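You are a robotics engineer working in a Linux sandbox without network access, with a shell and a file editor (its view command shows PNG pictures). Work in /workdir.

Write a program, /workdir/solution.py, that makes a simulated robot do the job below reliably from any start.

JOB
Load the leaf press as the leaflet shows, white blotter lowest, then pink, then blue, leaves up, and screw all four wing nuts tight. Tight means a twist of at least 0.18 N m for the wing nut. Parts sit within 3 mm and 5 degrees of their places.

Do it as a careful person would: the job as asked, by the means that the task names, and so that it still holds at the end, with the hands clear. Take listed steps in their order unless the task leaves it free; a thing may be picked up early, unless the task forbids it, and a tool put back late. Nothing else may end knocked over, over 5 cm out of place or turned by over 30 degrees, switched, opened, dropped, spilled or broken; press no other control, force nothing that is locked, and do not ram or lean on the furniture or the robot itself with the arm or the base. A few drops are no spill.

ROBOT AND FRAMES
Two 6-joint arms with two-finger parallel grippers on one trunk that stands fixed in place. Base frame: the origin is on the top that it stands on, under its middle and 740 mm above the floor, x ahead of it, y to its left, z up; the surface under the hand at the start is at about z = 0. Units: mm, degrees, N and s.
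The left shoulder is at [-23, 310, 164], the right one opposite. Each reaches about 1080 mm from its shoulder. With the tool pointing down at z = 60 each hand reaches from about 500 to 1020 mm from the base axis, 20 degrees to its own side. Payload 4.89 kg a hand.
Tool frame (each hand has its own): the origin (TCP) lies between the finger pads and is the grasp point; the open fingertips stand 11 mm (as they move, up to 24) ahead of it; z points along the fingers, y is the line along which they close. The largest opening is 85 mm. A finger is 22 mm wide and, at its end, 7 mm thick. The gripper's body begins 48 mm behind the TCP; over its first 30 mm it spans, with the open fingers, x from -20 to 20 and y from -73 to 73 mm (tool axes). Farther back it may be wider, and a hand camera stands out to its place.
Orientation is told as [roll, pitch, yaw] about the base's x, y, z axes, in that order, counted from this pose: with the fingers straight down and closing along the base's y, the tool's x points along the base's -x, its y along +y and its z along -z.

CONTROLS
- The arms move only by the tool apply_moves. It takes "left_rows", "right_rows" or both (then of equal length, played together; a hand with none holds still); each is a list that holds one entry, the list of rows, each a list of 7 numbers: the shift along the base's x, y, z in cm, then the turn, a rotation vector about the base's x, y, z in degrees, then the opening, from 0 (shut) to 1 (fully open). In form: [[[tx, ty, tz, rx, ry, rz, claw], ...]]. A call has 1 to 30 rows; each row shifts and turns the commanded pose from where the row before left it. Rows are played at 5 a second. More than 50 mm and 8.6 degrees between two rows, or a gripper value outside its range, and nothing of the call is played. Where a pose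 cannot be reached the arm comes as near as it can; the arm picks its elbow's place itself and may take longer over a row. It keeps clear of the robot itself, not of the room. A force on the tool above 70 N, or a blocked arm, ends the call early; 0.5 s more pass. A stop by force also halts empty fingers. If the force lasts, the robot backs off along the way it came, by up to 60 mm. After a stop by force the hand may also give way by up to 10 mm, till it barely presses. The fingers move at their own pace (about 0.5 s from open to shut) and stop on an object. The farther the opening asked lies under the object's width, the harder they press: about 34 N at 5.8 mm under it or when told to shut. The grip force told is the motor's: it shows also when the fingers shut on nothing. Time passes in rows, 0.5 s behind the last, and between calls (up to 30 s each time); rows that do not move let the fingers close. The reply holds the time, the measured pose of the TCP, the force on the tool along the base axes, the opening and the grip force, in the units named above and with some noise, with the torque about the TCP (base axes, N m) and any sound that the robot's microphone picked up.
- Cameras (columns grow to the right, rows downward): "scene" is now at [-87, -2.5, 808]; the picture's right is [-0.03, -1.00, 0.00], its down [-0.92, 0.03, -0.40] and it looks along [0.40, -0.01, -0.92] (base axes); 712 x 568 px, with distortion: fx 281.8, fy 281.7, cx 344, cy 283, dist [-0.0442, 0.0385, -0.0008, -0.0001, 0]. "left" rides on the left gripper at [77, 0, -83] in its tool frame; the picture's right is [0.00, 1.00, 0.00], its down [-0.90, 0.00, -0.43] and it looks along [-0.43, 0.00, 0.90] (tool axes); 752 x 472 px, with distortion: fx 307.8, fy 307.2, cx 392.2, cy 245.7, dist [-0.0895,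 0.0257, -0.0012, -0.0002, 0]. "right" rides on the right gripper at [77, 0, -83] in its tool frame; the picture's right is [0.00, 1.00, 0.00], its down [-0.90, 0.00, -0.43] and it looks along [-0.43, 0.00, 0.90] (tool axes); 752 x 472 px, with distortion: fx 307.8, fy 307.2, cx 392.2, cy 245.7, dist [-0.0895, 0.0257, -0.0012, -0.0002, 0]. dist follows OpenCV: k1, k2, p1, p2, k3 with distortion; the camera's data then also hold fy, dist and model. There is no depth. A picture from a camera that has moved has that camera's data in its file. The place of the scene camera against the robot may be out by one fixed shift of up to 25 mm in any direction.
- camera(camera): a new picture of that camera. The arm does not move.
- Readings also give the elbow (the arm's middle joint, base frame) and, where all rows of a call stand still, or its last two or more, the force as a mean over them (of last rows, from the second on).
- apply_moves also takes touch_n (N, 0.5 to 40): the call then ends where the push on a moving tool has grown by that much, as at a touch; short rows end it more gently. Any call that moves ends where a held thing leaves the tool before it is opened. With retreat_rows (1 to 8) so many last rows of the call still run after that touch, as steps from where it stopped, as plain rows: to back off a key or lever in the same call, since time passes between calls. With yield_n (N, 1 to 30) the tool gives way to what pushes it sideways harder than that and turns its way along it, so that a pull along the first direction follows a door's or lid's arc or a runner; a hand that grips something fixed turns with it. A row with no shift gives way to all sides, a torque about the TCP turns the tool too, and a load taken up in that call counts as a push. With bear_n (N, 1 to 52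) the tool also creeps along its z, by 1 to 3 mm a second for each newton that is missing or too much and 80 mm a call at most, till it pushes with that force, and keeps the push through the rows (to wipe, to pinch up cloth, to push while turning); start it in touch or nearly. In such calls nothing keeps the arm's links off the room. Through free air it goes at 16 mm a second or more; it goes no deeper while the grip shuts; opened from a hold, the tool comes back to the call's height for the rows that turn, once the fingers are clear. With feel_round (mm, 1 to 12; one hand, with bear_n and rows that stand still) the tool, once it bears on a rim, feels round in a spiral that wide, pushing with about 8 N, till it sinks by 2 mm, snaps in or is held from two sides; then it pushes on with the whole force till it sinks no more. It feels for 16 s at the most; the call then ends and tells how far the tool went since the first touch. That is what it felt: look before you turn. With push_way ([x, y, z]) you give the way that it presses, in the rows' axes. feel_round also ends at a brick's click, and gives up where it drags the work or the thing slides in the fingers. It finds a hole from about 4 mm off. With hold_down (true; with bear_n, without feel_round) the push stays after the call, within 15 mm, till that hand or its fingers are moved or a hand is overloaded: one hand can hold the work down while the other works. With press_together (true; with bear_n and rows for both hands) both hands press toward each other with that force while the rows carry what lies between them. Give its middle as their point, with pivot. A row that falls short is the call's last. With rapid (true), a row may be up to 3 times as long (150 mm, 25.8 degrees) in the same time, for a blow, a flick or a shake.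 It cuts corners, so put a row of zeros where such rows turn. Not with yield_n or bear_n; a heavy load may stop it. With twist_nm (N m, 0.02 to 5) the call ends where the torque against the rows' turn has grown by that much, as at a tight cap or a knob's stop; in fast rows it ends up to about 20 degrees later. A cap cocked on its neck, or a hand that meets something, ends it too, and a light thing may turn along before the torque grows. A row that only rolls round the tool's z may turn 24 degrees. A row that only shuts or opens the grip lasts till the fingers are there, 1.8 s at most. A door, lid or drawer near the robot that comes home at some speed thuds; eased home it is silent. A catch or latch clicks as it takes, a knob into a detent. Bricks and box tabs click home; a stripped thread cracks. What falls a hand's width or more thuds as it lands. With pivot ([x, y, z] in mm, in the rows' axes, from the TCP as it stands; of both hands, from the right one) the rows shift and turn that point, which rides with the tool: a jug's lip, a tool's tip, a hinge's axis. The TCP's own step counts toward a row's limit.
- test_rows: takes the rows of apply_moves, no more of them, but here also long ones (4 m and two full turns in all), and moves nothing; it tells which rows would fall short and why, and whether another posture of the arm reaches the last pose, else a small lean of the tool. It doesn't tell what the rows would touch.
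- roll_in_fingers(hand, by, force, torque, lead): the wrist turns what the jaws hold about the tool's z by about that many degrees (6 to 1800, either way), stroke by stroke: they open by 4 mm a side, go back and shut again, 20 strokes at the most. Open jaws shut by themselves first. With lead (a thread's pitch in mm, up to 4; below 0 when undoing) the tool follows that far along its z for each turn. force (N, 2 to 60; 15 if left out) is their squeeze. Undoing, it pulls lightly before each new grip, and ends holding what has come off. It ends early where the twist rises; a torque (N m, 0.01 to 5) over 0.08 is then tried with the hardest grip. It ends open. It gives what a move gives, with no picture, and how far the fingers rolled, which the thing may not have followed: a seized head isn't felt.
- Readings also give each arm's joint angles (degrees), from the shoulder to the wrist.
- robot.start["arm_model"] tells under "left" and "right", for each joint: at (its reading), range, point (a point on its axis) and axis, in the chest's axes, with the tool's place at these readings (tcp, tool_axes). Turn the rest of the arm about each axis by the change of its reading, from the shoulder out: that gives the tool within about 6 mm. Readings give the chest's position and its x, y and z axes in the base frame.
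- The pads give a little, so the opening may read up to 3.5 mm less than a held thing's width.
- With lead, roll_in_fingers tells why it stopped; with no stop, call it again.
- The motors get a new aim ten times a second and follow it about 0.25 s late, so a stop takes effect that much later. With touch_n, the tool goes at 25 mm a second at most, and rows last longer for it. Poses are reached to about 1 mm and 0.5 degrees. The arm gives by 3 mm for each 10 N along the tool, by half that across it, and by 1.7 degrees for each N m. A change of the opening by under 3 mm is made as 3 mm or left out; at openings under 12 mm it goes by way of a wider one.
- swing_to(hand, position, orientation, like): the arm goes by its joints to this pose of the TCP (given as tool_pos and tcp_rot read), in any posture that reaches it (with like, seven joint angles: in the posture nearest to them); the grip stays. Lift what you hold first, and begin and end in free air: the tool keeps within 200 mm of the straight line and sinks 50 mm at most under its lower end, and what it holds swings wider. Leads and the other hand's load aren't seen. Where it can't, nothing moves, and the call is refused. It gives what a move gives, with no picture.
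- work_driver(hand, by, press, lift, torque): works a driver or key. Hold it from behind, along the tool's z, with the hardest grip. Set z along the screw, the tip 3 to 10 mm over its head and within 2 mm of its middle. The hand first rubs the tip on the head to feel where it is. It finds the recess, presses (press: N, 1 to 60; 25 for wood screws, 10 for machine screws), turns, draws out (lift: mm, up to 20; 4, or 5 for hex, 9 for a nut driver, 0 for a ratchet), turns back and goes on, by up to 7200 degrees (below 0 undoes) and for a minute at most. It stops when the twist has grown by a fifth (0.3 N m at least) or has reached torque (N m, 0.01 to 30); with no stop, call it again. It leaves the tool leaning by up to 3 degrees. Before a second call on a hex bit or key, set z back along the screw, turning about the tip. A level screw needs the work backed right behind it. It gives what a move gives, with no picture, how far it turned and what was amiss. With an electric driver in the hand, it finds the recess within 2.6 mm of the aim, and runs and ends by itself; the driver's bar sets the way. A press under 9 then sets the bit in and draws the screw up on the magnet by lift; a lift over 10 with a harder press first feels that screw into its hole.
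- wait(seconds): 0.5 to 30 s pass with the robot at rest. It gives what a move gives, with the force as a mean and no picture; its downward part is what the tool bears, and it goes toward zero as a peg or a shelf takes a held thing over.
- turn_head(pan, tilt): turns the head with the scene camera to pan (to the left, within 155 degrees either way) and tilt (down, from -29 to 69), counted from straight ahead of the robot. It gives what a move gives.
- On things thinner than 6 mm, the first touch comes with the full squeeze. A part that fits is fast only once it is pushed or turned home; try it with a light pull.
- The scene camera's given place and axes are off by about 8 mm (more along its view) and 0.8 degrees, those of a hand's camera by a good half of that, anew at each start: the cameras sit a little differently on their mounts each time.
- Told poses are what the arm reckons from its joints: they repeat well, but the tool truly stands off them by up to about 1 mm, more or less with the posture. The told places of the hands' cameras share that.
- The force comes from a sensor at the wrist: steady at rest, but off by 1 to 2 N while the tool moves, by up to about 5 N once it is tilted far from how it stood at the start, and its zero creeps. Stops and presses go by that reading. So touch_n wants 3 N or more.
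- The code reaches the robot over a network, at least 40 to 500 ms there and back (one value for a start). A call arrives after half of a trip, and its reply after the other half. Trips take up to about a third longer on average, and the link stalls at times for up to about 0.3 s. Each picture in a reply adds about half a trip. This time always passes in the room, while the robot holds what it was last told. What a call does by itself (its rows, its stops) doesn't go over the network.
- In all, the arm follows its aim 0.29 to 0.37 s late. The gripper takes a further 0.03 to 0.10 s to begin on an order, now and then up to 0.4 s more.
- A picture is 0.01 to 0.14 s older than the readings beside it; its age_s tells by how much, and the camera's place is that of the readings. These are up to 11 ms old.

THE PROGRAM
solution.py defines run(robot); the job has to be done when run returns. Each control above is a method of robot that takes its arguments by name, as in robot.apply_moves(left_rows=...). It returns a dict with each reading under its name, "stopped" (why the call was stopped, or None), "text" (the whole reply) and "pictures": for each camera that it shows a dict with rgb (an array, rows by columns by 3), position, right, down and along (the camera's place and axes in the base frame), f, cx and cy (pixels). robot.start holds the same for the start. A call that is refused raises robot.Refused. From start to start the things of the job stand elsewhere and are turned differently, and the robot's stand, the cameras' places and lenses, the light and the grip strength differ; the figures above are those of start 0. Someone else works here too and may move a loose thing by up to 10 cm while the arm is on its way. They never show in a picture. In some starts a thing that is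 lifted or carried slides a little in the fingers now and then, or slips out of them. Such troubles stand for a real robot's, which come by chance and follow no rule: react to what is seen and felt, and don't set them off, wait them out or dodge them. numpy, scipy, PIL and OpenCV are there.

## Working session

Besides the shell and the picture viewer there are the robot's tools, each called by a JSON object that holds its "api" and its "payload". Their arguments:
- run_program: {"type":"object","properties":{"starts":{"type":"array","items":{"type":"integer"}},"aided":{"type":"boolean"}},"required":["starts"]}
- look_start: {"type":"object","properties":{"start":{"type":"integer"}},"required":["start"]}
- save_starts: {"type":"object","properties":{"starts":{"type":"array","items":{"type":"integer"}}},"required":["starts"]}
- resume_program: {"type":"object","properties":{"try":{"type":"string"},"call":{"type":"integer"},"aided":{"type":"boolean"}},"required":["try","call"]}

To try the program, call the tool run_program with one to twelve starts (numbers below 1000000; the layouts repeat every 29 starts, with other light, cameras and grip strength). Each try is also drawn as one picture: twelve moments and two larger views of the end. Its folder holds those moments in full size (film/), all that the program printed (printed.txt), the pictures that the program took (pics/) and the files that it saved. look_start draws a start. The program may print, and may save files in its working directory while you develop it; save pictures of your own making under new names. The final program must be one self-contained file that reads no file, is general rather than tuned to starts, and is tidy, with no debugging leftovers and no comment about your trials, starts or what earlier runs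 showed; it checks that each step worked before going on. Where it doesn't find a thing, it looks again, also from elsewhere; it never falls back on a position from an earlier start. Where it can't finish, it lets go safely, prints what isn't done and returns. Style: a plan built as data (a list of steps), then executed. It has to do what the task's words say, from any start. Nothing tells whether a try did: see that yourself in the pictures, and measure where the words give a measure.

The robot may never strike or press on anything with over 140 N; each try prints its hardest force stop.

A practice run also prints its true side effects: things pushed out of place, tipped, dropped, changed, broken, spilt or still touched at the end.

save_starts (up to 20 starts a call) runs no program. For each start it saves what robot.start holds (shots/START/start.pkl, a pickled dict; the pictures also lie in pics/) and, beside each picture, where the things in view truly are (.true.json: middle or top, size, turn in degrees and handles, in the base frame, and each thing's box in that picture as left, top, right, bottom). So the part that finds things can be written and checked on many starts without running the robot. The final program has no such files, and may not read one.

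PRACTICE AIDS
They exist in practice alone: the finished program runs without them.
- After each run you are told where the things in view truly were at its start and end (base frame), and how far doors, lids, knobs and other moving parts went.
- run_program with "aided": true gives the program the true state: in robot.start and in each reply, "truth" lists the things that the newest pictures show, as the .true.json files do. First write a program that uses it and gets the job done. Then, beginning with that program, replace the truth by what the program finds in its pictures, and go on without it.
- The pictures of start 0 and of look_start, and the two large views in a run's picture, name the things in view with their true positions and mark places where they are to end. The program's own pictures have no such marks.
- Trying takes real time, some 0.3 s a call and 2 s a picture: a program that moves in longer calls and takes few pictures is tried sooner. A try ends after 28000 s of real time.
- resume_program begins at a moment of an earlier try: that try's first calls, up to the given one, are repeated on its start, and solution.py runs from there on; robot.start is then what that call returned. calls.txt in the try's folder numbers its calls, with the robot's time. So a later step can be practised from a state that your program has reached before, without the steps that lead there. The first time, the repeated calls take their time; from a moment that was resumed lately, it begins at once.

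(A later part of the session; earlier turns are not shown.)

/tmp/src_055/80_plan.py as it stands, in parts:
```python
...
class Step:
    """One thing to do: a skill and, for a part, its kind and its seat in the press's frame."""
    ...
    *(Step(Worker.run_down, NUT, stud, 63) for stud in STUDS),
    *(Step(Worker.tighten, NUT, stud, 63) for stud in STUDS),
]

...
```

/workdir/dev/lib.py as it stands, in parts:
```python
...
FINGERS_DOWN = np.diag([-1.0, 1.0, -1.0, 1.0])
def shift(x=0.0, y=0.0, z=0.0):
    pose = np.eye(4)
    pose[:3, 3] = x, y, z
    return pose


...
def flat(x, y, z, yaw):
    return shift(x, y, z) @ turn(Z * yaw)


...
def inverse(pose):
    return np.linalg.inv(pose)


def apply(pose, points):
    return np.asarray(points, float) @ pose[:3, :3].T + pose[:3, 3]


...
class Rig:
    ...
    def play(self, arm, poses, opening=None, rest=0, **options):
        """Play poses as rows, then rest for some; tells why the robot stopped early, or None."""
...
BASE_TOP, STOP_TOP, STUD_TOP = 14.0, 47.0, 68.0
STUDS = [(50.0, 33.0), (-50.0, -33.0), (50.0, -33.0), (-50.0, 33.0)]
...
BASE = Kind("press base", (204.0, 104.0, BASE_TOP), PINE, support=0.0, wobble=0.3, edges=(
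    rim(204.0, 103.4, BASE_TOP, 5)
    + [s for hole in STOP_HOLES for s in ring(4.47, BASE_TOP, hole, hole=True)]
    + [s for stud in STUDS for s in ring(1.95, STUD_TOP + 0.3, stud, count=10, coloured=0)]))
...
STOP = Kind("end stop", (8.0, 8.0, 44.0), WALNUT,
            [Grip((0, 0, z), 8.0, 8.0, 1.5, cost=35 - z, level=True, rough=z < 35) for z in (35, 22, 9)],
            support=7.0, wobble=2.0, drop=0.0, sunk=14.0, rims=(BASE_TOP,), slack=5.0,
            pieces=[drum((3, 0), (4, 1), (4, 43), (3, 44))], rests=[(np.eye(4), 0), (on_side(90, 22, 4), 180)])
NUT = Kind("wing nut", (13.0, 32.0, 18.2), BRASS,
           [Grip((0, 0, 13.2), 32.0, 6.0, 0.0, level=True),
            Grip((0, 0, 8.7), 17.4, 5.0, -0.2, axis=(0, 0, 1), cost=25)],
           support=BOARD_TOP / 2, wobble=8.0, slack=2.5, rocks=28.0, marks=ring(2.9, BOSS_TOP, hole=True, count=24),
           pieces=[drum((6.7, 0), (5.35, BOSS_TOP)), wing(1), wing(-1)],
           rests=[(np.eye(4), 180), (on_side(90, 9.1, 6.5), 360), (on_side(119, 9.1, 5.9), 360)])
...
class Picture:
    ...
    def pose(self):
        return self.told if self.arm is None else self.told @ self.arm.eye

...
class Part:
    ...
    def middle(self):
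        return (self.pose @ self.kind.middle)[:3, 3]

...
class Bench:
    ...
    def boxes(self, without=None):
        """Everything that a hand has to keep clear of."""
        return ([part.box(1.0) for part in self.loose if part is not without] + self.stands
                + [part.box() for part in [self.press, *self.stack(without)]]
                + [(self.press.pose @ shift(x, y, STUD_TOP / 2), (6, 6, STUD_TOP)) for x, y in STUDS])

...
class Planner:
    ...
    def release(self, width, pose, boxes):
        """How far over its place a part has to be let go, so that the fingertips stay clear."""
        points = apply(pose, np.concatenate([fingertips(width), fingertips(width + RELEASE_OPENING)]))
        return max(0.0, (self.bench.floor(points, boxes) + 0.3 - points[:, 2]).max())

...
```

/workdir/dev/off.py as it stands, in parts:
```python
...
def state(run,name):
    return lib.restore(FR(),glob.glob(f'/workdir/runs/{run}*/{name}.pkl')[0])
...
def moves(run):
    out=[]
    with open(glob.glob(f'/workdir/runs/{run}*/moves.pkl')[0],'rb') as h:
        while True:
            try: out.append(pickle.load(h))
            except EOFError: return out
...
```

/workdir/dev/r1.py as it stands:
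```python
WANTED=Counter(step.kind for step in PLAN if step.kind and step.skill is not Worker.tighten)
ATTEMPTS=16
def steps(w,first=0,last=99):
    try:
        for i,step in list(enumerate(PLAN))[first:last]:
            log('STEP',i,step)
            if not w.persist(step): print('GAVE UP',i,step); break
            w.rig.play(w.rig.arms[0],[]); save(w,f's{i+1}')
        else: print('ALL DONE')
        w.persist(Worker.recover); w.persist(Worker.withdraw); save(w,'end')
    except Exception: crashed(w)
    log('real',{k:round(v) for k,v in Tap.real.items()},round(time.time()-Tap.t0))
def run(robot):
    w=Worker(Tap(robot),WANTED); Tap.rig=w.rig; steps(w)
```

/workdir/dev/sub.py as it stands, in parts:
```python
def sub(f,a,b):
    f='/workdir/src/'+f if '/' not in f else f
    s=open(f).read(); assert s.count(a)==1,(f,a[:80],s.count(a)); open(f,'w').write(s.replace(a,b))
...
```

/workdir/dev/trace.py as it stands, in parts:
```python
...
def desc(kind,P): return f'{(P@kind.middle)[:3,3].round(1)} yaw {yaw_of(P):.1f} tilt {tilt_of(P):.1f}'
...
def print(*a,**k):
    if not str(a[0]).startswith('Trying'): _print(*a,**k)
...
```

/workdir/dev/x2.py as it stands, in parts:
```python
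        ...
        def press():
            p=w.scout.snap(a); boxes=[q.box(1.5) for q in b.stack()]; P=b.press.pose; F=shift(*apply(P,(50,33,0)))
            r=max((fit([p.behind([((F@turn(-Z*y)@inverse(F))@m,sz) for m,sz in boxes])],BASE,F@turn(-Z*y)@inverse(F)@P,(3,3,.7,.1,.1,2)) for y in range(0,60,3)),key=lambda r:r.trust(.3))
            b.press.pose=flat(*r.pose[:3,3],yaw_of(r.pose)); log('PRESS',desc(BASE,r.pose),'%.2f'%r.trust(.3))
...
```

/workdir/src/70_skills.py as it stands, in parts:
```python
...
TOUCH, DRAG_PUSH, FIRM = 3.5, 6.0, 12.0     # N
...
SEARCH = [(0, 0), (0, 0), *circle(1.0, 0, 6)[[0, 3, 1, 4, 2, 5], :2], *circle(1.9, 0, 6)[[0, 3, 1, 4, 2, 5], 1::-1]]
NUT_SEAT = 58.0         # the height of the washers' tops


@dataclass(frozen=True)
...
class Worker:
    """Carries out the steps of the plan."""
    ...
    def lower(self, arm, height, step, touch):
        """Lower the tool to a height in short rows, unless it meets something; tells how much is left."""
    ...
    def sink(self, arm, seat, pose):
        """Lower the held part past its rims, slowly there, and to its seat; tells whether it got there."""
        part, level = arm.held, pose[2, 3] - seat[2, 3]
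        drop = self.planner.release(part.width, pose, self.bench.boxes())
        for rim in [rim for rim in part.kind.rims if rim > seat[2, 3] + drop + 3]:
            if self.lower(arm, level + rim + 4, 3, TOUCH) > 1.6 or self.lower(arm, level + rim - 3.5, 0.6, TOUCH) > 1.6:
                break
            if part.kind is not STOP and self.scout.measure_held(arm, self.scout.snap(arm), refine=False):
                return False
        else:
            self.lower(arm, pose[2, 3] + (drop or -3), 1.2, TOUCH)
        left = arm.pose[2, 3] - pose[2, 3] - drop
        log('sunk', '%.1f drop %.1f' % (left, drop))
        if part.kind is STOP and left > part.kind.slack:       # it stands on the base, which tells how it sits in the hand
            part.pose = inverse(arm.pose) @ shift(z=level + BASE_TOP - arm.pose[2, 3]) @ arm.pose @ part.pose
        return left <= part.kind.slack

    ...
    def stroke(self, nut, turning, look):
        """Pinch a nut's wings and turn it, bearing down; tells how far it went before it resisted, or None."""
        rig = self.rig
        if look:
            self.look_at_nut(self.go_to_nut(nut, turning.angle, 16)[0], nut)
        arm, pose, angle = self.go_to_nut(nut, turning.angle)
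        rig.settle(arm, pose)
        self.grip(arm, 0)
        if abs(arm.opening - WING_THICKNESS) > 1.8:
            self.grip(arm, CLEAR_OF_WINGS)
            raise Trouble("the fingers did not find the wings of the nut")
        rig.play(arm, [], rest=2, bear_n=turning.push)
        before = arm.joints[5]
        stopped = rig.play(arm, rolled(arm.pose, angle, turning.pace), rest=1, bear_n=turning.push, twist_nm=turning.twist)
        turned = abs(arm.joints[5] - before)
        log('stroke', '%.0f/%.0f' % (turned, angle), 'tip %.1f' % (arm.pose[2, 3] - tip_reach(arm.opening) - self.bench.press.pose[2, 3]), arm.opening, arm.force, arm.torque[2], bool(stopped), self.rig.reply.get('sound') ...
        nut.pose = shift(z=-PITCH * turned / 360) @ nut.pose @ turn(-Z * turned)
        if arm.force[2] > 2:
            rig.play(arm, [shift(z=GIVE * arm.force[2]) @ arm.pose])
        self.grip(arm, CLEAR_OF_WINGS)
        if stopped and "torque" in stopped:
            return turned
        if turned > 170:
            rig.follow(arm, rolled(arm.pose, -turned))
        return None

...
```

```bash
cd /workdir; cat src/40_vision.py
```

```text
# ------------------------------------------------------------------------------------ vision

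EDGE_NOISE = 0.35       # pixels
FAINT_EDGE = 3.0        # grey levels in half a pixel


def finger_boxes(opening):
    """Tool-frame boxes (middle pose, size) of the fingers, their links and the palm, a little oversize."""
    tip, side = tip_reach(opening), opening / 2
    return [(shift(0, sign * (side + y), tip - back), size) for sign in (-1, 1) for y, back, size in (
        (3.7, 19, (24, 9.5, 40)), (10, 27, (18, 12, 42)), (17, 66, (42, 36, 52)))] + [(shift(z=-64), (42, 90, 34))]


def blocked(origin, points, boxes):
    """Which of the points are hidden from the origin behind one of the boxes."""
    rays = (points - origin).reshape(-1, 3).T
    hidden = np.zeros(rays.shape[1], bool)
    for middle, size in boxes:
        start, half = (origin - middle[:3, 3]) @ middle[:3, :3], np.array(size) / 2
        slowness = 1 / (middle[:3, :3].T @ rays + 1e-9)
        a, b = (-half - start)[:, None] * slowness, (half - start)[:, None] * slowness
        enter, leave = np.minimum(a, b).max(0), np.maximum(a, b).min(0)
        hidden |= (enter < leave) & (enter < 1) & (leave > 0)
    return hidden.reshape(points.shape[:-1])


class Picture:
    """A picture with its camera's place.  A hand's picture also knows the tool's pose."""

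    def __init__(self, shot, arm=None):
        self.rgb = np.float32(shot["rgb"])
        self.told = np.eye(4)
        self.told[:3] = np.stack([shot[key] for key in ("right", "down", "along", "position")], 1)
        self.focus = np.array([shot["f"], shot.get("fy", shot["f"])])
        self.centre = np.array([shot["cx"], shot["cy"]]) - 0.5
        self.lens = np.array(shot.get("dist", np.zeros(5)), float)
        self.arm = arm
        self.tool = None if arm is None else arm.pose.copy()
        self.screens = [] if arm is None else [(arm.pose @ m, size) for m, size in finger_boxes(arm.opening)]
        self.grey = self.table_colour()

    @property
    def pose(self):
        return self.told if self.arm is None else self.told @ self.arm.eye

    def behind(self, boxes):
        """The same picture, with what these boxes hide left out."""
        picture = copy.copy(self)
        picture.screens = self.screens + boxes
        return picture

    def aim(self):
        """The point of the table in the picture's middle."""
        return self.pose[:3, 3] - self.pose[:3, 2] * self.pose[2, 3] / self.pose[2, 2]

    def raised(self, pose, height):
        """A pose moved along its line of sight till it is that much higher."""
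        ray = self.pose[:3, 3] - pose[:3, 3]
        return shift(*ray * height / ray[2]) @ pose

    def project(self, points, pose=None):
        pose = self.pose if pose is None else pose
        local = (points - pose[:3, 3]) @ pose[:3, :3]
        depth = np.maximum(local[..., 2], 1.0)
        x, y = local[..., 0] / depth, local[..., 1] / depth
        k1, k2, p1, p2, _ = self.lens
        square = np.minimum(x * x + y * y, 4.0)
        radial = 1 + square * (k1 + k2 * square)
        return self.centre + self.focus * np.stack([x * radial + 2 * p1 * x * y + p2 * (square + 2 * x * x),
                                                    y * radial + p1 * (square + 2 * y * y) + 2 * p2 * x * y], -1)

    def shows(self, points):
        pixels = self.project(points)
        inside = ((pixels > 5) & (pixels < np.array(self.rgb.shape[1::-1]) - 6)).all(-1)
        return inside & ~blocked(self.pose[:3, 3], points, self.screens)

    def colours(self, pixels):
        pixels = np.float32(pixels)
        return cv2.remap(self.rgb, pixels[..., 0], pixels[..., 1], cv2.INTER_LINEAR, borderMode=cv2.BORDER_REPLICATE)

    @staticmethod
    def raw_tint(colours):
        red, green, blue = np.moveaxis(np.log(np.maximum(colours, 0) + 4), -1, 0)
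        return np.stack([red - green, blue - green, green], -1)

    def tint(self, colours):
        return self.raw_tint(colours) - self.grey

    def table_colour(self):
        """The tint of the bare table, which shows the camera's colour cast and exposure."""
        points = plane_grid((270, 0), (280, 800), 8.0, 0.0)
        tints = self.raw_tint(self.colours(self.project(points)))[self.shows(points)]
        known = getattr(self.arm, "grey", None)
        grey = np.array([-0.07, -0.11, np.log(120)]) if known is None else known.copy()
        for reach in (0.12, 0.08, 0.06, 0.05) if known is None else (0.05,):
            near = tints[(np.linalg.norm(tints[:, :2] - grey[:2], axis=1) < reach) & (tints[:, 2] > np.log(45))]
            if len(near) > 60:
                grey[2] = np.percentile(near[:, 2], 60)
                grey[:2] = np.median(near[:, :2], 0) if known is None else grey[:2]
        return grey

    def plan_view(self, colour, points):
        """How much each point of a grid has a colour, and whether it can be seen."""
        seen = self.shows(points)
        return np.float32(colour.likeness(self.tint(self.colours(self.project(points)))) * seen), np.float32(seen)


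def plane_grid(middle, reach, step, z):
    """Level points, with x along the columns and y along the rows."""
    x, y = (m + step * np.arange(-int(r / step), int(r / step) + 1) for m, r in zip(middle, np.broadcast_to(reach, 2)))
    return np.stack([*np.meshgrid(x, y), np.full((len(y), len(x)), float(z))], -1)


# -- searching by colour and shape

def stencil(kind, pose, eye, z, cells):
    """Masks of a part and of its surroundings, as a view from the eye casts them on the level z."""
    step, half, band = np.linalg.norm(kind.size) / cells, int(0.7 * cells), cells // 18
    body = np.zeros((2 * half + 1,) * 2, np.uint8)
    middle = (pose @ kind.middle)[:2, 3]
    for piece in kind.pieces:
        points = apply(pose, piece[piece[:, 2] == kind.size[2]] if len(kind.edges) else piece)
        cast = eye + (points - eye) * ((z - eye[2]) / (points[:, 2:] - eye[2]))
        hull = cv2.convexHull(np.int32(((cast[:, :2] - middle) / step + half) * 16 + 0.5))
        cv2.fillConvexPoly(body, hull, 1, shift=4)
    kernel = np.ones((2 * band + 1,) * 2, np.uint8)
    around = cv2.dilate(body, kernel) - body
    if min(kind.size[:2]) > 40:
        body -= cv2.erode(body, kernel)         # leaves cover a blotter's middle
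    return np.float32(body / body.sum()), np.float32(around / around.sum())


def match(picture, kind, attitude, place, yaws, cells, slack):
    """The best (score, yaw, place) of a part near a place, on a grid of so many cells to its length."""
    step = np.linalg.norm(kind.size) / cells
    like, seen = picture.plan_view(kind.colour, plane_grid(place[:2], (int(0.7 * cells) + slack + 0.5) * step,
                                                           step, place[2]))
    trials = []
    for yaw in yaws:
        masks = stencil(kind, flat(place[0], place[1], 0, yaw) @ attitude, picture.pose[:3, 3], place[2], cells)
        body, around = (cv2.matchTemplate(like, mask, cv2.TM_CCORR) for mask in masks)
        if not seen.all():
            body /= np.maximum(cv2.matchTemplate(seen, masks[0], cv2.TM_CCORR), 0.7)
            around /= np.maximum(cv2.matchTemplate(seen, masks[1], cv2.TM_CCORR), 0.3)
        _, score, _, at = cv2.minMaxLoc(body - 0.7 * around)
        trials.append((score, yaw, place + np.array([at[0] - slack, at[1] - slack, 0]) * step))
    return max(trials, key=lambda trial: trial[0])


def peaks_of(scores, grid, spacing, least, most):
    """The highest peaks (score, point) of scores on a grid, before the leaflet."""
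    peaks = np.argwhere((scores == ndimage.maximum_filter(scores, int(spacing) | 1)) & (scores > least)
                        & (grid[..., 0] < LEAFLET_FOOT - 10))
    return sorted(((scores[tuple(at)], grid[tuple(at)]) for at in peaks), key=lambda peak: -peak[0])[:most]


def spot_washers(picture, middle, reach, support):
    """Washers have the table's colour, so they are found by their two round edges."""
    step = 0.9
    grid = plane_grid(middle[:2], reach, step, support + WASHER.size[2])
    light = cv2.GaussianBlur(np.log(picture.colours(picture.project(grid)).mean(-1) + 20), (0, 0), 0.7)
    slope = cv2.Sobel(light, cv2.CV_32F, 1, 0) + 1j * cv2.Sobel(light, cv2.CV_32F, 0, 1)
    direction = slope ** 2 / (np.abs(slope) ** 2 + 0.15 ** 2) * picture.shows(grid)
    offsets = plane_grid((0, 0), 12, step, 0) @ (1, 1j, 0)
    rings = [np.exp(-(np.abs(offsets) - radius) ** 2 / 0.8) for radius in (9.0, 3.25)]
    radial = np.exp(2j * np.angle(offsets)) * (0.7 * rings[0] / rings[0].sum() + 0.3 * rings[1] / rings[1].sum())
    scores = sum(cv2.filter2D(np.float32(part(direction)), -1, np.float32(part(radial))) for part in (np.real, np.imag))
    return [(score, shift(x, y, support)) for score, (x, y, _) in peaks_of(scores, grid, 20, 0.3, 10)]


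def spot(picture, kind, middle, reach, rest, support):
    """Rough poses (score, pose) of parts of one kind in a picture, within reach of a place."""
    if kind is WASHER:
        return spot_washers(picture, middle, reach, support)
    attitude, period = kind.rests[rest]
    attitude = shift(z=support) @ attitude
    kind = kind.look(attitude)
    z = apply(attitude, kind.edges[:1, :3] if len(kind.edges) else kind.points())[:, 2].mean()
    width = min(max(kind.size[1], 10), 60)
    step = max(width / 10, 1.5)
    grid = plane_grid(middle[:2], reach, step, z)
    blurred = cv2.GaussianBlur(picture.plan_view(kind.colour, grid)[0], (0, 0), 0.35 * width / step)
    blurred -= 0.7 * cv2.GaussianBlur(blurred, (0, 0), 0.9 * width / step)
    found = []
    for _, place in peaks_of(blurred, grid, 1.2 * width / step, 0.09, 10 if period else 30):
        score, yaw, place = match(picture, kind, attitude, place, range(0, period or 1, 12), 36, 15)
        if score > 0.2:
            yaws = yaw + np.arange(-6, 7, 2) if period else [0]
            score, yaw, place = match(picture, kind, attitude, place, yaws, 72, 5)
        if score > 0.25:
            found.append((score, flat(place[0], place[1], 0, yaw) @ attitude))
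    return apart(kind, found)


def spot_askew(pictures, kind, middle, known):
    """Rough poses of a large part that may lean on anything, by a random search for its colour in several pictures.

    known: the corners of other things of that colour.
    """
    samples = np.array(rim(*kind.size[:2], kind.size[2] / 2, 12))
    points = np.concatenate([samples[:, :3] + out * samples[:, 3:6] for out in (-4, 4 + kind.size[2] / 2)])
    weights = np.repeat((1, -0.7), len(samples)) / len(samples) / len(pictures)
    likes = [np.float32(kind.colour.likeness(picture.tint(picture.rgb))) for picture in pictures]
    for (picture, like), outline in itertools.product(zip(pictures, likes), known):
        if picture.shows(outline).any():
            cv2.fillConvexPoly(like, cv2.convexHull(np.int32(picture.project(outline))), 0.1)
    chance = np.random.default_rng(0)
    for _ in range(4):
        states = chance.uniform(-1, 1, (3000, 6)) * (110, 110, 35, 90, 35, 90) + (*middle[:2], 35, 0, 0, 0)
        for spread in np.geomspace(0.25, 0.01, 14):
            axes = Rotation.from_euler("xyz", states[:, 3:], degrees=True).as_matrix()
            places = points @ axes.transpose(0, 2, 1) + states[:, None, :3]
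            scores = 0.02 * np.minimum(places[:, :len(samples), 2].min(1), 0)
            for picture, like in zip(pictures, likes):
                blurred = cv2.GaussianBlur(like, (0, 0), 0.5 + 20 * spread)
                scores += cv2.remap(blurred, np.float32(picture.project(places)), None, cv2.INTER_LINEAR) @ weights
            best = states[np.argsort(-scores)[:30]]
            states = np.vstack([best, chance.normal(best.repeat(15, 0), spread * np.array([60, 60, 60, 90, 50, 50]))])
        if scores.max() > 0.25:
            x, y, z, roll, tip, yaw = best[0]
            yield flat(x, y, z, yaw) @ turn(Y * tip) @ turn(X * roll)


def apart(kind, found):
    """The best of scored poses (score, pose, ...) that do not stand for one and the same part."""
    kept = []
    for entry in sorted(found, key=lambda entry: -entry[0]):
        if not any(overlap(kind, entry[1], kind, other[1]) for other in kept):
            kept.append(entry)
    return kept


def overlap(kind, pose, other_kind, other_pose):
    """Whether, seen from above, a part's middle lies so near another part that both cannot be there."""
    middle, other = pose @ kind.middle, other_pose @ other_kind.middle
    point = np.append(middle[:2, 3], other[2, 3])
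    return box_distance(point, [(other, other_kind.size)]) < min(max(min(kind.size[:2]) / 2 - 1, 6), 12)


# -- fitting a part to the edges in pictures

def expected_edges(picture, kind, pose):
    """Part-frame points on edges that the picture should show, their normals in it, and their flags."""
    if len(kind.edges):
        return drawn_edges(picture, kind.edges, pose)
    outline = outline_edges(picture, kind, pose)
    if len(kind.marks) and unit(picture.pose[:3, 3] - pose[:3, 3]) @ pose[:3, 2] > 0.65:
        return [np.concatenate(pair) for pair in zip(outline, drawn_edges(picture, kind.marks, pose))]
    return outline


def drawn_edges(picture, samples, pose):
    points, outward = samples[:, :3], samples[:, 3:6]
    pixels, beside, outside = (picture.project(apply(pose, points + 0.1 * step))
                               for step in (0, np.cross(Z, outward), outward))
    normals = unit(beside - pixels)[:, ::-1] * (1, -1)
    return points, normals * np.sign(((outside - pixels) * normals).sum(1))[:, None], samples[:, 6]


def outline_edges(picture, kind, pose):
    hulls, samples = [], []
    for owner, piece in enumerate(kind.pieces):
        pixels = picture.project(apply(pose, piece))
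        order = cv2.convexHull(np.float32(pixels), returnPoints=False)[:, 0]
        a, b = pixels[order], pixels[np.roll(order, -1)]
        normals = unit(b - a)[:, ::-1] * (1, -1)
        hulls.append((a, normals))
        ends = np.concatenate([[0], np.cumsum(np.linalg.norm(b - a, axis=1))])
        places = np.linspace(0, ends[-1], max(16, int(ends[-1] / 2.2)), endpoint=False)
        side = np.searchsorted(ends, places, "right") - 1
        share = ((places - ends[side]) / np.diff(ends)[side])[:, None]
        points = piece[order[side]] * (1 - share) + piece[np.roll(order, -1)[side]] * share
        samples.append(np.column_stack([points, normals[side], np.full(len(side), owner)]))
    samples = np.concatenate(samples)
    pixels = picture.project(apply(pose, samples[:, :3]))
    free = samples[:, 2] > (kind.sunk + 4 if kind.open_below else -1)
    for owner, (a, normals) in enumerate(hulls):
        free &= (samples[:, 5] == owner) | (((pixels[:, None] - a) * normals).sum(-1).max(1) > 0.7)
    return samples[free, :3], samples[free, 3:5], np.full(free.sum(), 2)


@dataclass
class Sighting:
    """Where points of a part were found in a picture, each across its edge."""
    picture: Picture
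    points: np.ndarray
    pixels: np.ndarray
    normals: np.ndarray
    coloured: np.ndarray
    weights: np.ndarray     # faint edges count less
    sought: int
    total: int

    def misses(self, pose, camera=None):
        return ((self.picture.project(apply(pose, self.points), camera) - self.pixels) * self.normals).sum(1)


def sight(picture, kind, pose, reach):
    """Search across each expected edge, up to so many pixels away, for the real one."""
    points, normals, flags = expected_edges(picture, kind, pose)
    total = len(points)
    usable = picture.shows(apply(pose, points)) & ((flags > 0) | (reach < 3))
    points, normals, flags = points[usable], normals[usable], flags[usable]
    pixels = picture.project(apply(pose, points))
    if len(points) == 0:
        return Sighting(picture, points, pixels, normals, flags, flags, 0, total)
    offsets = np.arange(-reach - 2.5, reach + 2.6, 0.5)
    line = pixels[:, None] + offsets[:, None] * normals[:, None]
    sideways = (normals[:, ::-1] * (1, -1))[:, None]
    profile = sum(picture.colours(line + k * sideways) for k in (-0.8, 0, 0.8)) / 3
    light = (profile @ (0.3, 0.59, 0.11))[..., None]
    slope = np.linalg.norm(ndimage.gaussian_filter1d(light + 0.6 * (profile - light), 1.3, axis=1, order=1), axis=-1)
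    like = kind.colour.likeness(picture.tint(profile))
    before, here, after = slope[:, 3:-5], slope[:, 4:-4], slope[:, 5:-3]
    inner, outer, offsets = like[:, :-8], like[:, 8:], offsets[4:-4]
    contrast = here / (light[:, 4:-4, 0] + 25)
    score = (np.sqrt(np.minimum(contrast, 0.25)) * np.exp(-0.5 * (offsets / (0.8 * reach)) ** 2)
             * np.where(flags[:, None] > 0, 0.25 + inner, 1)
             * (1 - np.where(flags[:, None] > 1, 0.8, 0.3 * flags[:, None]) * outer))
    score *= (here >= before) & (here > after) & (contrast > 0.012)
    at = np.arange(len(points)), score.argmax(1)
    between_steps = 0.25 * (before - after)[at] / np.minimum((before - 2 * here + after)[at], -1e-6)
    found = score[at] > 0
    pixels = pixels + (offsets[at[1]] + between_steps)[:, None] * normals
    columns = points, pixels, normals, np.where(flags > 0, inner[at], 1), here[at] / np.hypot(here[at], FAINT_EDGE)
    return Sighting(picture, *(column[found] for column in columns), len(points), total)


def robust_solve(misses, step, spread, scale, rounds=3):
    """Gauss-Newton on a step that makes the misses small; spread is its prior, scale a tolerable miss."""
    for _ in range(rounds):
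        now = misses(step)
        slopes = np.stack([misses(step + 0.01 * axis) - now for axis in np.eye(len(step))], 1) / 0.01
        weights = 1 / (1 + (now / scale) ** 2) ** 2 / max(scale, 2 * EDGE_NOISE) ** 2
        prior = np.diag(1 / np.square(spread))
        step = step - np.linalg.solve((slopes.T * weights) @ slopes + prior, (slopes.T * weights) @ now + prior @ step)
    return step


@dataclass
class Fit:
    pose: np.ndarray
    quality: float          # the share of the sought edges that lie where they should
    shown: float            # the share of the part's edges that could be sought
    colour: float           # how far the part has its kind's colour along them
    sightings: list
    step: np.ndarray        # from the pose with which it began

    def trust(self, shown=0.7):
        return self.quality * min(1, self.shown / shown) * min(1, self.colour / 0.55)


def fit(pictures, kind, pose, spread, axes=None, reaches=(6, 4, 2.5, 2), guess=(0, 0, 0, 0, 0, 0)):
    """Refine a part's pose.

    spread: how far it may be off, along and about axes at the part's middle.  guess: where the search begins.
    """
    frame = (np.eye(4) if axes is None else axes).copy()
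    frame[:3, 3] = (pose @ kind.middle)[:3, 3]
    local = inverse(frame) @ pose
    step = np.array(guess, float)
    pose = frame @ nudge(step) @ local
    for reach in reaches:
        sightings = [sight(picture, kind, pose, reach) for picture in pictures]

        def misses(trial):
            moved = frame @ nudge(trial) @ local
            return np.concatenate([s.misses(moved) * s.weights for s in sightings])
        step = robust_solve(misses, step, spread, max(reach / 3, 0.7))
        pose = frame @ nudge(step) @ local
    close = [np.abs(s.misses(pose)) < 0.9 for s in sightings]
    return Fit(pose, min(c.sum() / max(s.sought, 1) for c, s in zip(close, sightings)),
               max(s.sought / max(s.total, 1) for s in sightings),
               min(s.coloured[c].mean() if c.any() else 0 for c, s in zip(close, sightings)), sightings, step)


def detect(picture, kind, middle, reach, levels=()):
    """Fits (trust, pose, fit) of the parts of one kind that a picture shows near a place."""
    found = []
    for rest, support in kind.lodgings(levels):
        for score, pose in spot(picture, kind, middle, reach, rest, support):
            wobble = kind.wobble
            result = fit([picture], kind.look(pose), pose, (4, 4, 5, wobble, wobble, 6))
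            found.append((result.trust() * min(1, score / 0.35), result.pose, result))
    return sorted((entry for entry in found if entry[0] > 0.3), key=lambda entry: -entry[0])
```

```bash
cd /workdir; cat dev/off.py; cat > /tmp/a1.py <<'E'
from off import *
import pickle
run='058_start13'
w=state(run,'s4')
M=list(moves(run))
print(type(M[0]), len(M))
for m in M:
    c,k,poses,out=m
    if 110<=c<=137 or 283<=c<=290 or 313<=c<=320:
        P=w.bench.press.pose
        p=np.array(out['left_tool_pos'])
        print(c,{x:v for x,v in k.items() if 'rows' not in x}, apply(inverse(P),p).round(1), out['left_tcp_rot'], out['left_wrist_force'], out['left_wrist_torque'], (out['stopped'] or '')[:40])
print(desc(BASE,w.bench.press.pose))
for p in w.bench.loose: print(p.kind.name, apply(inverse(w.bench.press.pose),p.middle()).round(0))
E
dev/py /tmp/a1.py
```

```text
"""offline helpers: load a run's state and pictures"""
import sys,glob; sys.path.insert(0,'/workdir/dev')
from viz import *
import lib
exec(open('/workdir/dev/trace.py').read(),lib.__dict__); lib.Tap.calls=0
class FR: start=None
def state(run,name):
    return lib.restore(FR(),glob.glob(f'/workdir/runs/{run}*/{name}.pkl')[0])
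def pic(run,w,n):
    """n-th picture taken by the program (1-based), with the tool pose saved by the tap"""
    d=glob.glob(f'/workdir/runs/{run}*')[0]
    f=sorted((x for x in glob.glob(d+'/pics/*.png') if not x.split('/')[-1].startswith('000')),key=lambda x:int(x.split('/')[-1].split('_')[0]))[n-1]
    j=json.load(open(f[:-3]+'json')); j['rgb']=cv2.imread(f)[...,::-1]
    arm=copy.copy(w.rig.arms[f.endswith('right.png')])
    T=np.eye(4); T[:3]=np.stack([j[k] for k in('right','down','along','position')],1)
    C=np.eye(4); s,c=np.sin(np.radians(25.6)),np.cos(np.radians(25.6)); C[:3]=np.array([[0,1,0],[-c,0,-s],[-s,0,c],[77,0,-83]]).T
    arm.pose=T@inverse(C)
    try:
        L=pickle.load(open(d+'/pics.pkl','rb'))[n-1]; arm.pose,arm.opening=L[:2]; j.update(L[2])
    except Exception: pass
    p=Picture(j,arm); p.file=f; return p
def moves(run):
    out=[]
    with open(glob.glob(f'/workdir/runs/{run}*/moves.pkl')[0],'rb') as h:
        while True:
            try: out.append(pickle.load(h))
            except EOFError: return out
def replay(m,w):
    n,k,poses,out=m; i=int('right_rows' in k); arm=w.rig.arms[i]; P=poses[i]; L=[]
    for r in k[arm.name+'_rows'][0]:
        Q=turn(np.array(r[3:6]))@P; Q[:3,3]=P[:3,3]+10*np.array(r[:3]); P=Q; L.append(P)
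    return arm,L
<class 'tuple'> 1084
110 {} [83.2  0.5 76.7] [0.0, -9.7, 94.9] [-0.5, 0.6, 0.4] [-0.13, -0.06, -0.01] 
112 {'touch_n': 3.5} [82.9  0.6 71.5] [0.0, -9.7, 94.9] [-0.7, 0.5, 0.7] [-0.09, -0.08, -0.01] 
113 {'touch_n': 3.5} [83.1 -0.2 65.8] [0.0, -9.7, 94.9] [-0.4, 1.5, 1.5] [-0.18, -0.05, -0.01] stopped in row 12 (left hand): the force
114 {} [83.1 -0.  73.3] [0.0, -9.7, 94.9] [-0.6, 0.8, -0.7] [-0.11, -0.08, -0.03] 
116 {} [ 52.8 -50.9 133.8] [0.0, -9.7, 94.9] [-1.2, 0.5, 0.2] [-0.1, -0.18, -0.05] 
119 {} [85.1 -0.6 74.3] [0.1, -8.6, 95.3] [-0.3, 0.8, 0.5] [-0.12, -0.01, 0.0] 
121 {} [85.2 -0.6 74.3] [-0.1, -8.1, 95.4] [-0.4, 0.7, -0.1] [-0.1, -0.04, 0.0] 
122 {'touch_n': 3.5} [85.3 -0.6 70.2] [-0.1, -8.1, 95.4] [-0.7, 0.3, 0.6] [-0.06, -0.1, 0.0] 
123 {'touch_n': 3.5} [84.9 -0.6 65.5] [-0.1, -8.1, 95.4] [-1.1, 0.6, 0.5] [-0.12, -0.13, -0.01] stopped in row 9 (left hand): the force 
124 {} [85.  -0.4 72.2] [-0.1, -8.1, 95.4] [-0.5, 0.7, 0.0] [-0.12, -0.08, -0.03] 
126 {} [ 54.5 -52.4 132.8] [0.1, -8.2, 95.3] [-1.0, 0.9, 0.5] [-0.15, -0.14, -0.03] 
129 {} [84.4 -1.4 75.1] [0.2, -9.1, 94.8] [-0.2, 0.9, 0.6] [-0.15, -0.02, 0.01] 
131 {} [83.5 -1.6 74.9] [0.4, -8.4, 94.7] [-0.6, 0.7, 0.5] [-0.12, -0.08, 0.0] 
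132 {} [84.6 -0.4 75.2] [0.1, -9.1, 94.7] [-0.4, 1.2, 0.7] [-0.19, -0.06, 0.0] 
133 {} [83.7 -1.5 75. ] [0.4, -8.4, 95.2] [-0.6, 0.6, 0.5] [-0.11, -0.1, -0.03] 
134 {} [83.5 -1.6 74.9] [0.6, -8.9, 95.2] [-0.7, 0.5, 0.5] [-0.1, -0.11, -0.03] 
135 {'touch_n': 3.5} [83.6 -1.6 69.4] [0.6, -8.9, 95.2] [-0.9, 1.1, 0.3] [-0.17, -0.16, -0.01] 
136 {'touch_n': 3.5} [83.4 -1.2 66.4] [0.6, -8.9, 95.2] [-0.4, 0.9, 0.9] [-0.2, -0.06, 0.02] stopped in row 9 (left hand): the force 
137 {} [83.6 -1.4 71.7] [0.6, -8.9, 95.2] [-0.6, 1.1, 0.4] [-0.15, -0.08, -0.03] 
283 {} [83.9  2.1 75.1] [-0.2, 10.5, -106.5] [-0.7, 0.5, 1.1] [-0.12, -0.09, -0.02] 
285 {} [83.9  1.9 75.1] [-0.6, 10.2, -106.6] [-0.6, 0.5, 0.9] [-0.13, -0.08, -0.01] 
286 {'touch_n': 3.5} [84.   2.2 69.7] [-0.6, 10.2, -106.6] [-0.3, 0.2, 0.4] [-0.05, -0.05, -0.01] 
287 {'touch_n': 3.5} [84.3  2.5 63.2] [-0.6, 10.2, -106.6] [-0.5, 0.3, 1.0] [-0.07, -0.06, 0.0] 
288 {'touch_n': 3.5} [84.2  2.2 54.9] [-0.6, 10.2, -106.6] [-0.5, 0.8, 0.7] [-0.12, -0.09, -0.01] stopped in row 9 (left hand): the force 
289 {} [84.2  2.2 54.9] [-0.6, 10.2, -106.6] [-0.3, 0.7, 0.5] [-0.1, -0.06, 0.01] 
290 {} [84.1  2.5 67.7] [-0.5, 10.2, -106.6] [-0.9, 0.3, 0.7] [-0.07, -0.14, -0.03] 
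313 {} [-82.6  -2.4  76.9] [-0.2, -9.5, -84.7] [-0.6, -1.1, 1.2] [0.16, -0.08, 0.0] 
315 {} [-82.5  -2.1  76.2] [-0.2, -9.5, -84.7] [-0.3, -1.4, 1.1] [0.2, -0.04, 0.0] 
316 {'touch_n': 3.5} [-82.5  -2.1  70.6] [-0.3, -9.4, -84.7] [-0.3, -1.4, 1.2] [0.21, -0.03, 0.01] 
317 {'touch_n': 3.5} [-82.6  -2.4  62.8] [-0.2, -9.5, -84.7] [-0.7, -1.8, 1.4] [0.19, -0.17, 0.03] 
318 {'touch_n': 3.5} [-82.8  -2.3  55.8] [-0.3, -9.5, -84.7] [-1.0, -1.1, 2.3] [0.22, -0.09, 0.04] stopped in row 9 (left hand): the force 
319 {} [-82.9  -2.3  55.8] [-0.3, -9.4, -84.7] [-0.9, -1.3, 1.5] [0.22, -0.12, 0.03] 
320 {} [-82.6  -2.2  68.6] [-0.3, -9.4, -84.7] [-0.7, -1.2, 0.9] [0.18, -0.11, -0.01] 
[290.5 204.    7.3] yaw 125.4 tilt 0.0
pressing plate [ 327. -207.   19.]
drying card [-231.   -2.   16.]
drying card [-303.   49.   16.]
drying card [-373.  101.   16.]
white blotter [ 136. -237.   16.]
pink blotter [ 274. -347.   16.]
blue blotter [ 205. -292.   16.]
clamp batten [-291.  258.   13.]
clamp batten [-207.  336.    7.]
wing nut [-119.  122.   13.]
wing nut [-54. 256.   7.]
wing nut [-111.  293.    6.]
wing nut [-274.  168.   14.]
end stop [ 212. -146.   28.]
washer [ 301. -100.   15.]
washer [ 340. -131.   15.]
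washer [ 380. -162.   15.]
washer [ 419. -194.   15.]
```

```bash
cd /workdir; awk '/STEP 1 /{f=1} /STEP 5 /{f=0} f' runs/058_start13/log.txt | grep " press \[\|eye\|felt" | cut -c1-190 | head -50; grep -i "base" runs/058_start13/*.txt | grep -v "^runs/058_start13/log" | head -5 | cut -c1-400; ls runs/058_start13 | head -50
```

```text
61 p16 felt 13.604891512407775 [-0.4 -0.3 1.7] 12.5
62 p16 eye right [-1.8 3. -4.9] [0. 0.2 -0.6] [289.9 204.2 6.6] yaw 125.3 tilt 0.1
88 p22 felt 14.104891512407775 [-0.5 0. 1.1] 12.5
89 p22 eye left [3. -0.1 -12.1] [-0.1 -0.5 0.1] [291. 204.1 7.1] yaw 125.2 tilt 0.1
108 p25 press [291. 203.8 7.4] yaw 125.2 tilt 0.1 q 0.99 s 0.65 c 0.93
111 p26 press [290.9 203.9 7.5] yaw 125.2 tilt 0.1 q 0.86 s 0.65 c 0.88
117 p27 press [291.1 204. 7.] yaw 125.3 tilt 0.1 q 0.99 s 0.65 c 0.94
120 p28 press [291. 204.1 7.2] yaw 125.2 tilt 0.1 q 0.92 s 0.65 c 0.89
127 p29 press [291.1 204.1 7.3] yaw 125.2 tilt 0.1 q 1.00 s 0.65 c 0.93
130 p30 press [291. 204.1 7.5] yaw 125.2 tilt 0.1 q 0.93 s 0.65 c 0.88
140 p31 press [291. 204.2 7.2] yaw 125.2 tilt 0.1 q 1.00 s 0.64 c 0.91
143 p32 press [291. 204.2 7.3] yaw 125.2 tilt 0.1 q 0.95 s 0.64 c 0.91
150 p33 press [291.1 203.9 7.5] yaw 125.3 tilt 0.1 q 1.00 s 0.65 c 0.91
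153 p34 press [291. 203.9 7.5] yaw 125.2 tilt 0.1 q 0.92 s 0.65 c 0.89
160 p35 press [291.1 204.2 7.4] yaw 125.2 tilt 0.1 q 0.98 s 0.65 c 0.94
163 p36 press [291.1 204.2 7.4] yaw 125.2 tilt 0.1 q 0.91 s 0.65 c 0.90
170 p37 press [290.9 204. 7.3] yaw 125.3 tilt 0.1 q 1.00 s 0.64 c 0.92
173 p38 press [290.8 204. 7.3] yaw 125.3 tilt 0.1 q 0.82 s 0.64 c 0.88
179 p39 press [290.9 204.3 7.4] yaw 125.4 tilt 0.0 q 0.98 s 0.65 c 0.93
182 p40 press [290.8 204.3 7.4] yaw 125.4 tilt 0.1 q 0.88 s 0.65 c 0.93
189 p41 press [290.6 204.3 7.3] yaw 125.4 tilt 0.1 q 1.00 s 0.64 c 0.92
192 p42 press [290.6 204.2 7.5] yaw 125.3 tilt 0.1 q 0.95 s 0.64 c 0.86
200 p43 press [290.7 204. 7.2] yaw 125.3 tilt 0.1 q 0.99 s 0.65 c 0.94
203 p44 press [290.7 204.1 7.3] yaw 125.3 tilt 0.1 q 0.80 s 0.65 c 0.91
210 p45 press [290.7 203.8 7.2] yaw 125.4 tilt 0.1 q 1.00 s 0.64 c 0.95
213 p46 press [290.8 203.9 7.5] yaw 125.3 tilt 0.1 q 0.87 s 0.64 c 0.90
223 p47 press [290.7 204.2 7.1] yaw 125.4 tilt 0.1 q 0.99 s 0.65 c 0.94
226 p48 press [290.6 204.2 7.1] yaw 125.4 tilt 0.1 q 0.80 s 0.65 c 0.89
233 p49 press [290.5 204.2 7.4] yaw 125.4 tilt 0.0 q 1.00 s 0.65 c 0.93
236 p50 press [290.5 204.2 7.3] yaw 125.4 tilt 0.0 q 0.89 s 0.65 c 0.92
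243 p51 press [290.8 204.2 7.2] yaw 125.4 tilt 0.1 q 0.98 s 0.64 c 0.92
246 p52 press [290.8 204.1 7.2] yaw 125.3 tilt 0.1 q 0.84 s 0.64 c 0.90
281 p56 press [290.7 204.1 7.3] yaw 125.4 tilt 0.0 q 0.98 s 0.52 c 0.99
284 p57 press [290.5 204. 7.3] yaw 125.4 tilt 0.2 q 0.96 s 0.52 c 0.97
311 p61 press [290.6 204.4 7.6] yaw 125.4 tilt 0.1 q 0.98 s 0.64 c 0.98
314 p62 press [290.6 204.5 7.4] yaw 125.5 tilt 0.1 q 0.92 s 0.64 c 0.86
calls.txt
end.pkl
film
film.png
log.txt
moves.pkl
pics
pics.pkl
printed.txt
s1.pkl
s10.pkl
s11.pkl
s12.pkl
s13.pkl
s14.pkl
s15.pkl
s16.pkl
s17.pkl
s18.pkl
s19.pkl
s2.pkl
s20.pkl
s21.pkl
s22.pkl
s23.pkl
s24.pkl
s25.pkl
s26.pkl
s3.pkl
s4.pkl
s5.pkl
s6.pkl
s7.pkl
s8.pkl
s9.pkl
solution.py
```

```bash
cd /workdir; cat > /tmp/a1.py <<'E'
from off import *
run='058_start13'
w=state(run,'s4')
M=list(moves(run))
P=flat(290.8,204.1,0.3,125.3)
def tool(out):
    T=shift(*out['left_tool_pos'])@FINGERS_DOWN
    T[:3,:3]=Rotation.from_euler('xyz',out['left_tcp_rot'],degrees=True).as_matrix()@T[:3,:3]; return T
D={m[0]:m for m in M}
T=tool(D[318][3]); b=apply(inverse(T),apply(P,(-86,0,3))); print('bottom in tool (step 4)',b)
T=tool(D[288][3]); print('bottom in tool (success)',apply(inverse(T),apply(P,(86,0,3))))
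for c,k,poses,out in M:
    if 100<c<255 and out['stopped']:
        T=tool(out); q=apply(inverse(P),apply(T,b))-(86,0,0)
        a=np.radians(-30.5)
        print(c,'along %.2f across %.2f z %.2f'%(q[0]*np.cos(a)+q[1]*np.sin(a),-q[0]*np.sin(a)+q[1]*np.cos(a),q[2]),out['left_wrist_force'],out['left_tcp_rot'])
E
dev/py /tmp/a1.py; grep -n "^11[0-5] \|^12[2-4] " runs/058_start13/calls.txt | cut -c1-300
```

```text
bottom in tool (step 4) [ 4.8  0.  52.7]
bottom in tool (success) [-6.1  0.9 51.6]
113 along 1.67 across -1.18 z 13.01 [-0.4, 1.5, 1.5] [0.0, -9.7, 94.9]
123 along 1.95 across -0.70 z 12.62 [-1.1, 0.6, 0.5] [-0.1, -8.1, 95.4]
136 along 1.66 across -1.38 z 13.56 [-0.4, 0.9, 0.9] [0.6, -8.9, 95.2]
146 along 2.06 across 0.35 z 13.14 [0.4, 0.9, 0.8] [0.5, -8.5, 94.7]
156 along 1.91 across -0.94 z 13.15 [-1.0, 0.8, 1.8] [-0.5, -8.7, 94.8]
166 along 1.52 across 0.06 z 12.82 [-1.1, 0.9, 0.8] [-0.4, -8.2, 95.1]
175 along 2.39 across 0.06 z 12.73 [-0.6, 0.6, 0.6] [0.0, -8.3, 95.1]
185 along 1.59 across -0.39 z 13.08 [-0.6, 0.8, 1.3] [-0.2, -9.2, 95.0]
196 along 2.77 across -0.08 z 13.06 [-0.4, 0.4, 0.7] [0.7, -8.9, 95.0]
206 along -0.12 across -0.24 z 13.95 [-0.7, 0.7, 0.9] [-0.7, -8.7, 95.1]
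219 along 1.67 across -2.37 z 14.04 [-0.7, 0.3, 0.8] [-0.1, -8.5, 95.0]
229 along 0.89 across 1.80 z 14.05 [-0.5, 0.2, 1.5] [0.1, -8.7, 94.8]
239 along 0.45 across -1.62 z 14.23 [-0.7, 0.7, 1.5] [-0.5, -9.9, 94.9]
250 along 2.24 across 1.00 z 12.94 [-1.0, 0.8, 0.7] [-0.2, -10.0, 94.7]
110:110 218.2 s apply_moves
111:111 218.3 s camera
112:112 219.8 s apply_moves
113:113 222.8 s apply_moves
114:114 223.9 s apply_moves
115:115 224.0 s test_rows
122:122 231.2 s apply_moves
123:123 233.5 s apply_moves
124:124 234.6 s apply_moves
```

```bash
cd /workdir; cat dev/sub.py; cp -r src /tmp/src_058; cat > /tmp/e.py <<'E'
from sub import *
f='src/70_skills.py'
sub(f,'''        drop = self.planner.release(part.width, pose, self.bench.boxes())
        for rim in [rim for rim in part.kind.rims if rim > seat[2, 3] + drop + 3]:
            if self.lower(arm, level + rim + 4, 3, TOUCH) > 1.6 or self.lower(arm, level + rim - 3.5, 0.6, TOUCH) > 1.6:
                break
''','''        drop = self.planner.release(part.width, pose, self.bench.boxes())
        touches = [TOUCH] + [max(TOUCH, arm.squeeze / 5)] * (part.kind is STOP)     # a stop may need a nudge
        for rim in [rim for rim in part.kind.rims if rim > seat[2, 3] + drop + 3]:
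            if (self.lower(arm, level + rim + 4, 3, TOUCH) > 1.6
                    or all(self.lower(arm, level + rim - 3.5, 0.6, touch) > 1.6 for touch in touches)):
                break
''')
sub(f,'''            self.lower(arm, pose[2, 3] + (drop or -3), 1.2, TOUCH)
''','''            self.lower(arm, pose[2, 3] + (drop or -3), 1.2, touches[-1])
''')
sub(f,'''            part.pose = inverse(arm.pose) @ shift(z=level + BASE_TOP - arm.pose[2, 3]) @ arm.pose @ part.pose
''','''            higher = level + BASE_TOP - arm.pose[2, 3]
            part.pose = inverse(arm.pose) @ shift(z=higher - np.clip(higher, 0, CHAMFER)) @ arm.pose @ part.pose
''')
sub(f,'''NUT_SEAT = 58.0         # the height of the washers' tops
''','''NUT_SEAT = 58.0         # the height of the washers' tops
CHAMFER = 1.2           # how far the end of a stop dips into a hole that it just misses
''')
sub(f,'''        rig.play(arm, [], rest=2, bear_n=turning.push)
''','''        for push in np.arange(turning.push, 0, -10)[::-1]:      # in stages, as it would overshoot
            rig.play(arm, [], rest=2, bear_n=float(push))
''')
sub('src/80_plan.py','''    *(Step(Worker.tighten, NUT, stud, 63) for stud in STUDS),
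''','''    *(Step(Worker.tighten, NUT, stud, 63) for stud in STUDS * 2),     # the second round proves the first
''')
E
dev/py /tmp/e.py; dev/build.sh dev/trace.py dev/r1.py
```

```text
def sub(f,a,b):
    f='/workdir/src/'+f if '/' not in f else f
    s=open(f).read(); assert s.count(a)==1,(f,a[:80],s.count(a)); open(f,'w').write(s.replace(a,b))
def cut(f,a,b,new):
    """replace from the start of a up to (not including) b"""
    f='/workdir/src/'+f if '/' not in f else f
    s=open(f).read(); assert s.count(a)==1,(f,a,s.count(a)); i=s.index(a); j=s.index(b,i+1) if b else len(s); open(f,'w').write(s[:i]+new+s[j:])
```

{"api": "run_program", "payload": {"starts": [30,41]}}

```text
start 30: the program ran to its end; ended at 2707 s after 1469 calls; force stops 0; side effects: none; picture: runs/059_start30/film.png
truly, at the start (base frame, mm): leaf press base middle [306.0, 272.0, 34.0], turned 130.0 degrees; end stop middle [282.0, 477.0, 29.0], turned -90.0 degrees; end stop middle [237.0, 454.0, 29.0], turned -90.0 degrees; ivy blotter middle [400.0, 475.0, 16.0], turned 0.0 degrees; drying card middle [425.0, -158.0, 16.0], turned 0.0 degrees; fern blotter middle [401.0, 651.0, 16.0], turned 0.0 degrees; drying card middle [425.0, 18.0, 16.0], turned 0.0 degrees; willow blotter middle [400.0, 563.0, 16.0], turned 0.0 degrees; drying card middle [425.0, -70.0, 16.0], turned 0.0 degrees; pressing plate middle [258.0, 606.0, 19.0], turned -90.0 degrees; clamp batten middle [301.0, -6.0, 12.0], turned -90.0 degrees; clamp batten middle [183.0, -56.0, 9.0], turned 103.0 degrees; wide washer middle [191.0, 669.0, 15.0], turned -90.0 degrees; wide washer middle [190.0, 619.0, 15.0], turned -90.0 degrees; wide washer middle [190.0, 569.0, 15.0], turned -90.0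 degrees; wide washer middle [190.0, 519.0, 15.0], turned -90.0 degrees
truly, at the end (base frame, mm): leaf press base middle [311.0, 278.0, 34.0], turned 129.0 degrees; end stop middle [365.0, 212.0, 25.0], turned 34.0 degrees; end stop middle [258.0, 345.0, 25.0], turned -144.0 degrees; ivy blotter middle [312.0, 278.0, 16.0], turned 129.0 degrees; drying card middle [311.0, 279.0, 33.0], turned 129.0 degrees; fern blotter middle [312.0, 278.0, 22.0], turned 129.0 degrees; drying card middle [311.0, 279.0, 19.0], turned 129.0 degrees; willow blotter middle [311.0, 278.0, 29.0], turned 129.0 degrees; drying card middle [312.0, 278.0, 26.0], turned 129.0 degrees; pressing plate middle [310.0, 279.0, 39.0], turned -51.0 degrees; clamp batten middle [279.0, 318.0, 50.0], turned 39.0 degrees; clamp batten middle [342.0, 240.0, 50.0], turned -141.0 degrees; wide washer middle [317.0, 219.0, 57.0], turned 167.0 degrees; wide washer middle [305.0, 338.0, 56.0], turned -87.0 degrees; wide washer middle [368.0, 260.0, 56.0], turned 136.0 degrees; wide washer middle [254.0, 297.0, 56.0], turned 138.0 degrees
GAVE UP 21 run down: wing nut at (-50.0, 33.0), 63 mm up

start 41: the program ran to its end; ended at 2089 s after 1247 calls; force stops 0; side effects: none; picture: runs/059_start41/film.png
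truly, at the start (base frame, mm): leaf press base middle [230.0, 41.0, 34.0], turned 106.0 degrees; end stop middle [293.0, 286.0, 29.0], turned -88.0 degrees; end stop middle [250.0, 261.0, 29.0], turned -88.0 degrees; ivy blotter middle [411.0, 287.0, 16.0], turned 2.0 degrees; drying card middle [425.0, -308.0, 16.0], turned 0.0 degrees; fern blotter middle [406.0, 463.0, 16.0], turned 2.0 degrees; drying card middle [425.0, -132.0, 16.0], turned 0.0 degrees; willow blotter middle [408.0, 375.0, 16.0], turned 2.0 degrees; drying card middle [425.0, -220.0, 16.0], turned 0.0 degrees; pressing plate middle [265.0, 413.0, 19.0], turned -88.0 degrees; clamp batten middle [92.0, -104.0, 6.0], turned -139.0 degrees; clamp batten middle [222.0, -179.0, 12.0], turned 101.0 degrees; wide washer middle [200.0, 324.0, 15.0], turned -88.0 degrees; wing nut middle [214.0, -100.0, 13.0], turned 170.0 degrees; wing nut middle [139.0, -200.0, 7.0], turned -9.0 degrees; wing nut middle [77.0, -179.0, 7.0], turned 83.0 degrees
truly, at the end (base frame, mm): leaf press base middle [231.0, 41.0, 34.0], turned 106.0 degrees; end stop middle [255.0, -41.0, 25.0], turned 18.0 degrees; end stop middle [207.0, 123.0, 25.0], turned 147.0 degrees; ivy blotter middle [230.0, 40.0, 15.0], turned -74.0 degrees; drying card middle [231.0, 41.0, 32.0], turned -74.0 degrees; willow blotter middle [231.0, 40.0, 29.0], turned -74.0 degrees; drying card middle [230.0, 41.0, 26.0], turned -74.0 degrees; pressing plate middle [231.0, 41.0, 39.0], turned -74.0 degrees; clamp batten middle [217.0, 89.0, 49.0], turned 16.0 degrees; clamp batten middle [245.0, -7.0, 49.0], turned -164.0 degrees; wide washer middle [262.0, -6.0, 57.0], turned 47.0 degrees; wide washer middle [248.0, 98.0, 56.0], turned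 104.0 degrees; wide washer middle [276.0, 2.0, 56.0], turned 114.0 degrees; wide washer middle [185.0, 80.0, 56.0], turned -37.0 degrees; wing nut middle [212.0, -99.0, 12.0], turned 170.0 degrees; wing nut middle [139.0, -200.0, 7.0], turned -9.0 degrees
GAVE UP 17 place: washer at (-50.0, 33.0), 56 mm up
```

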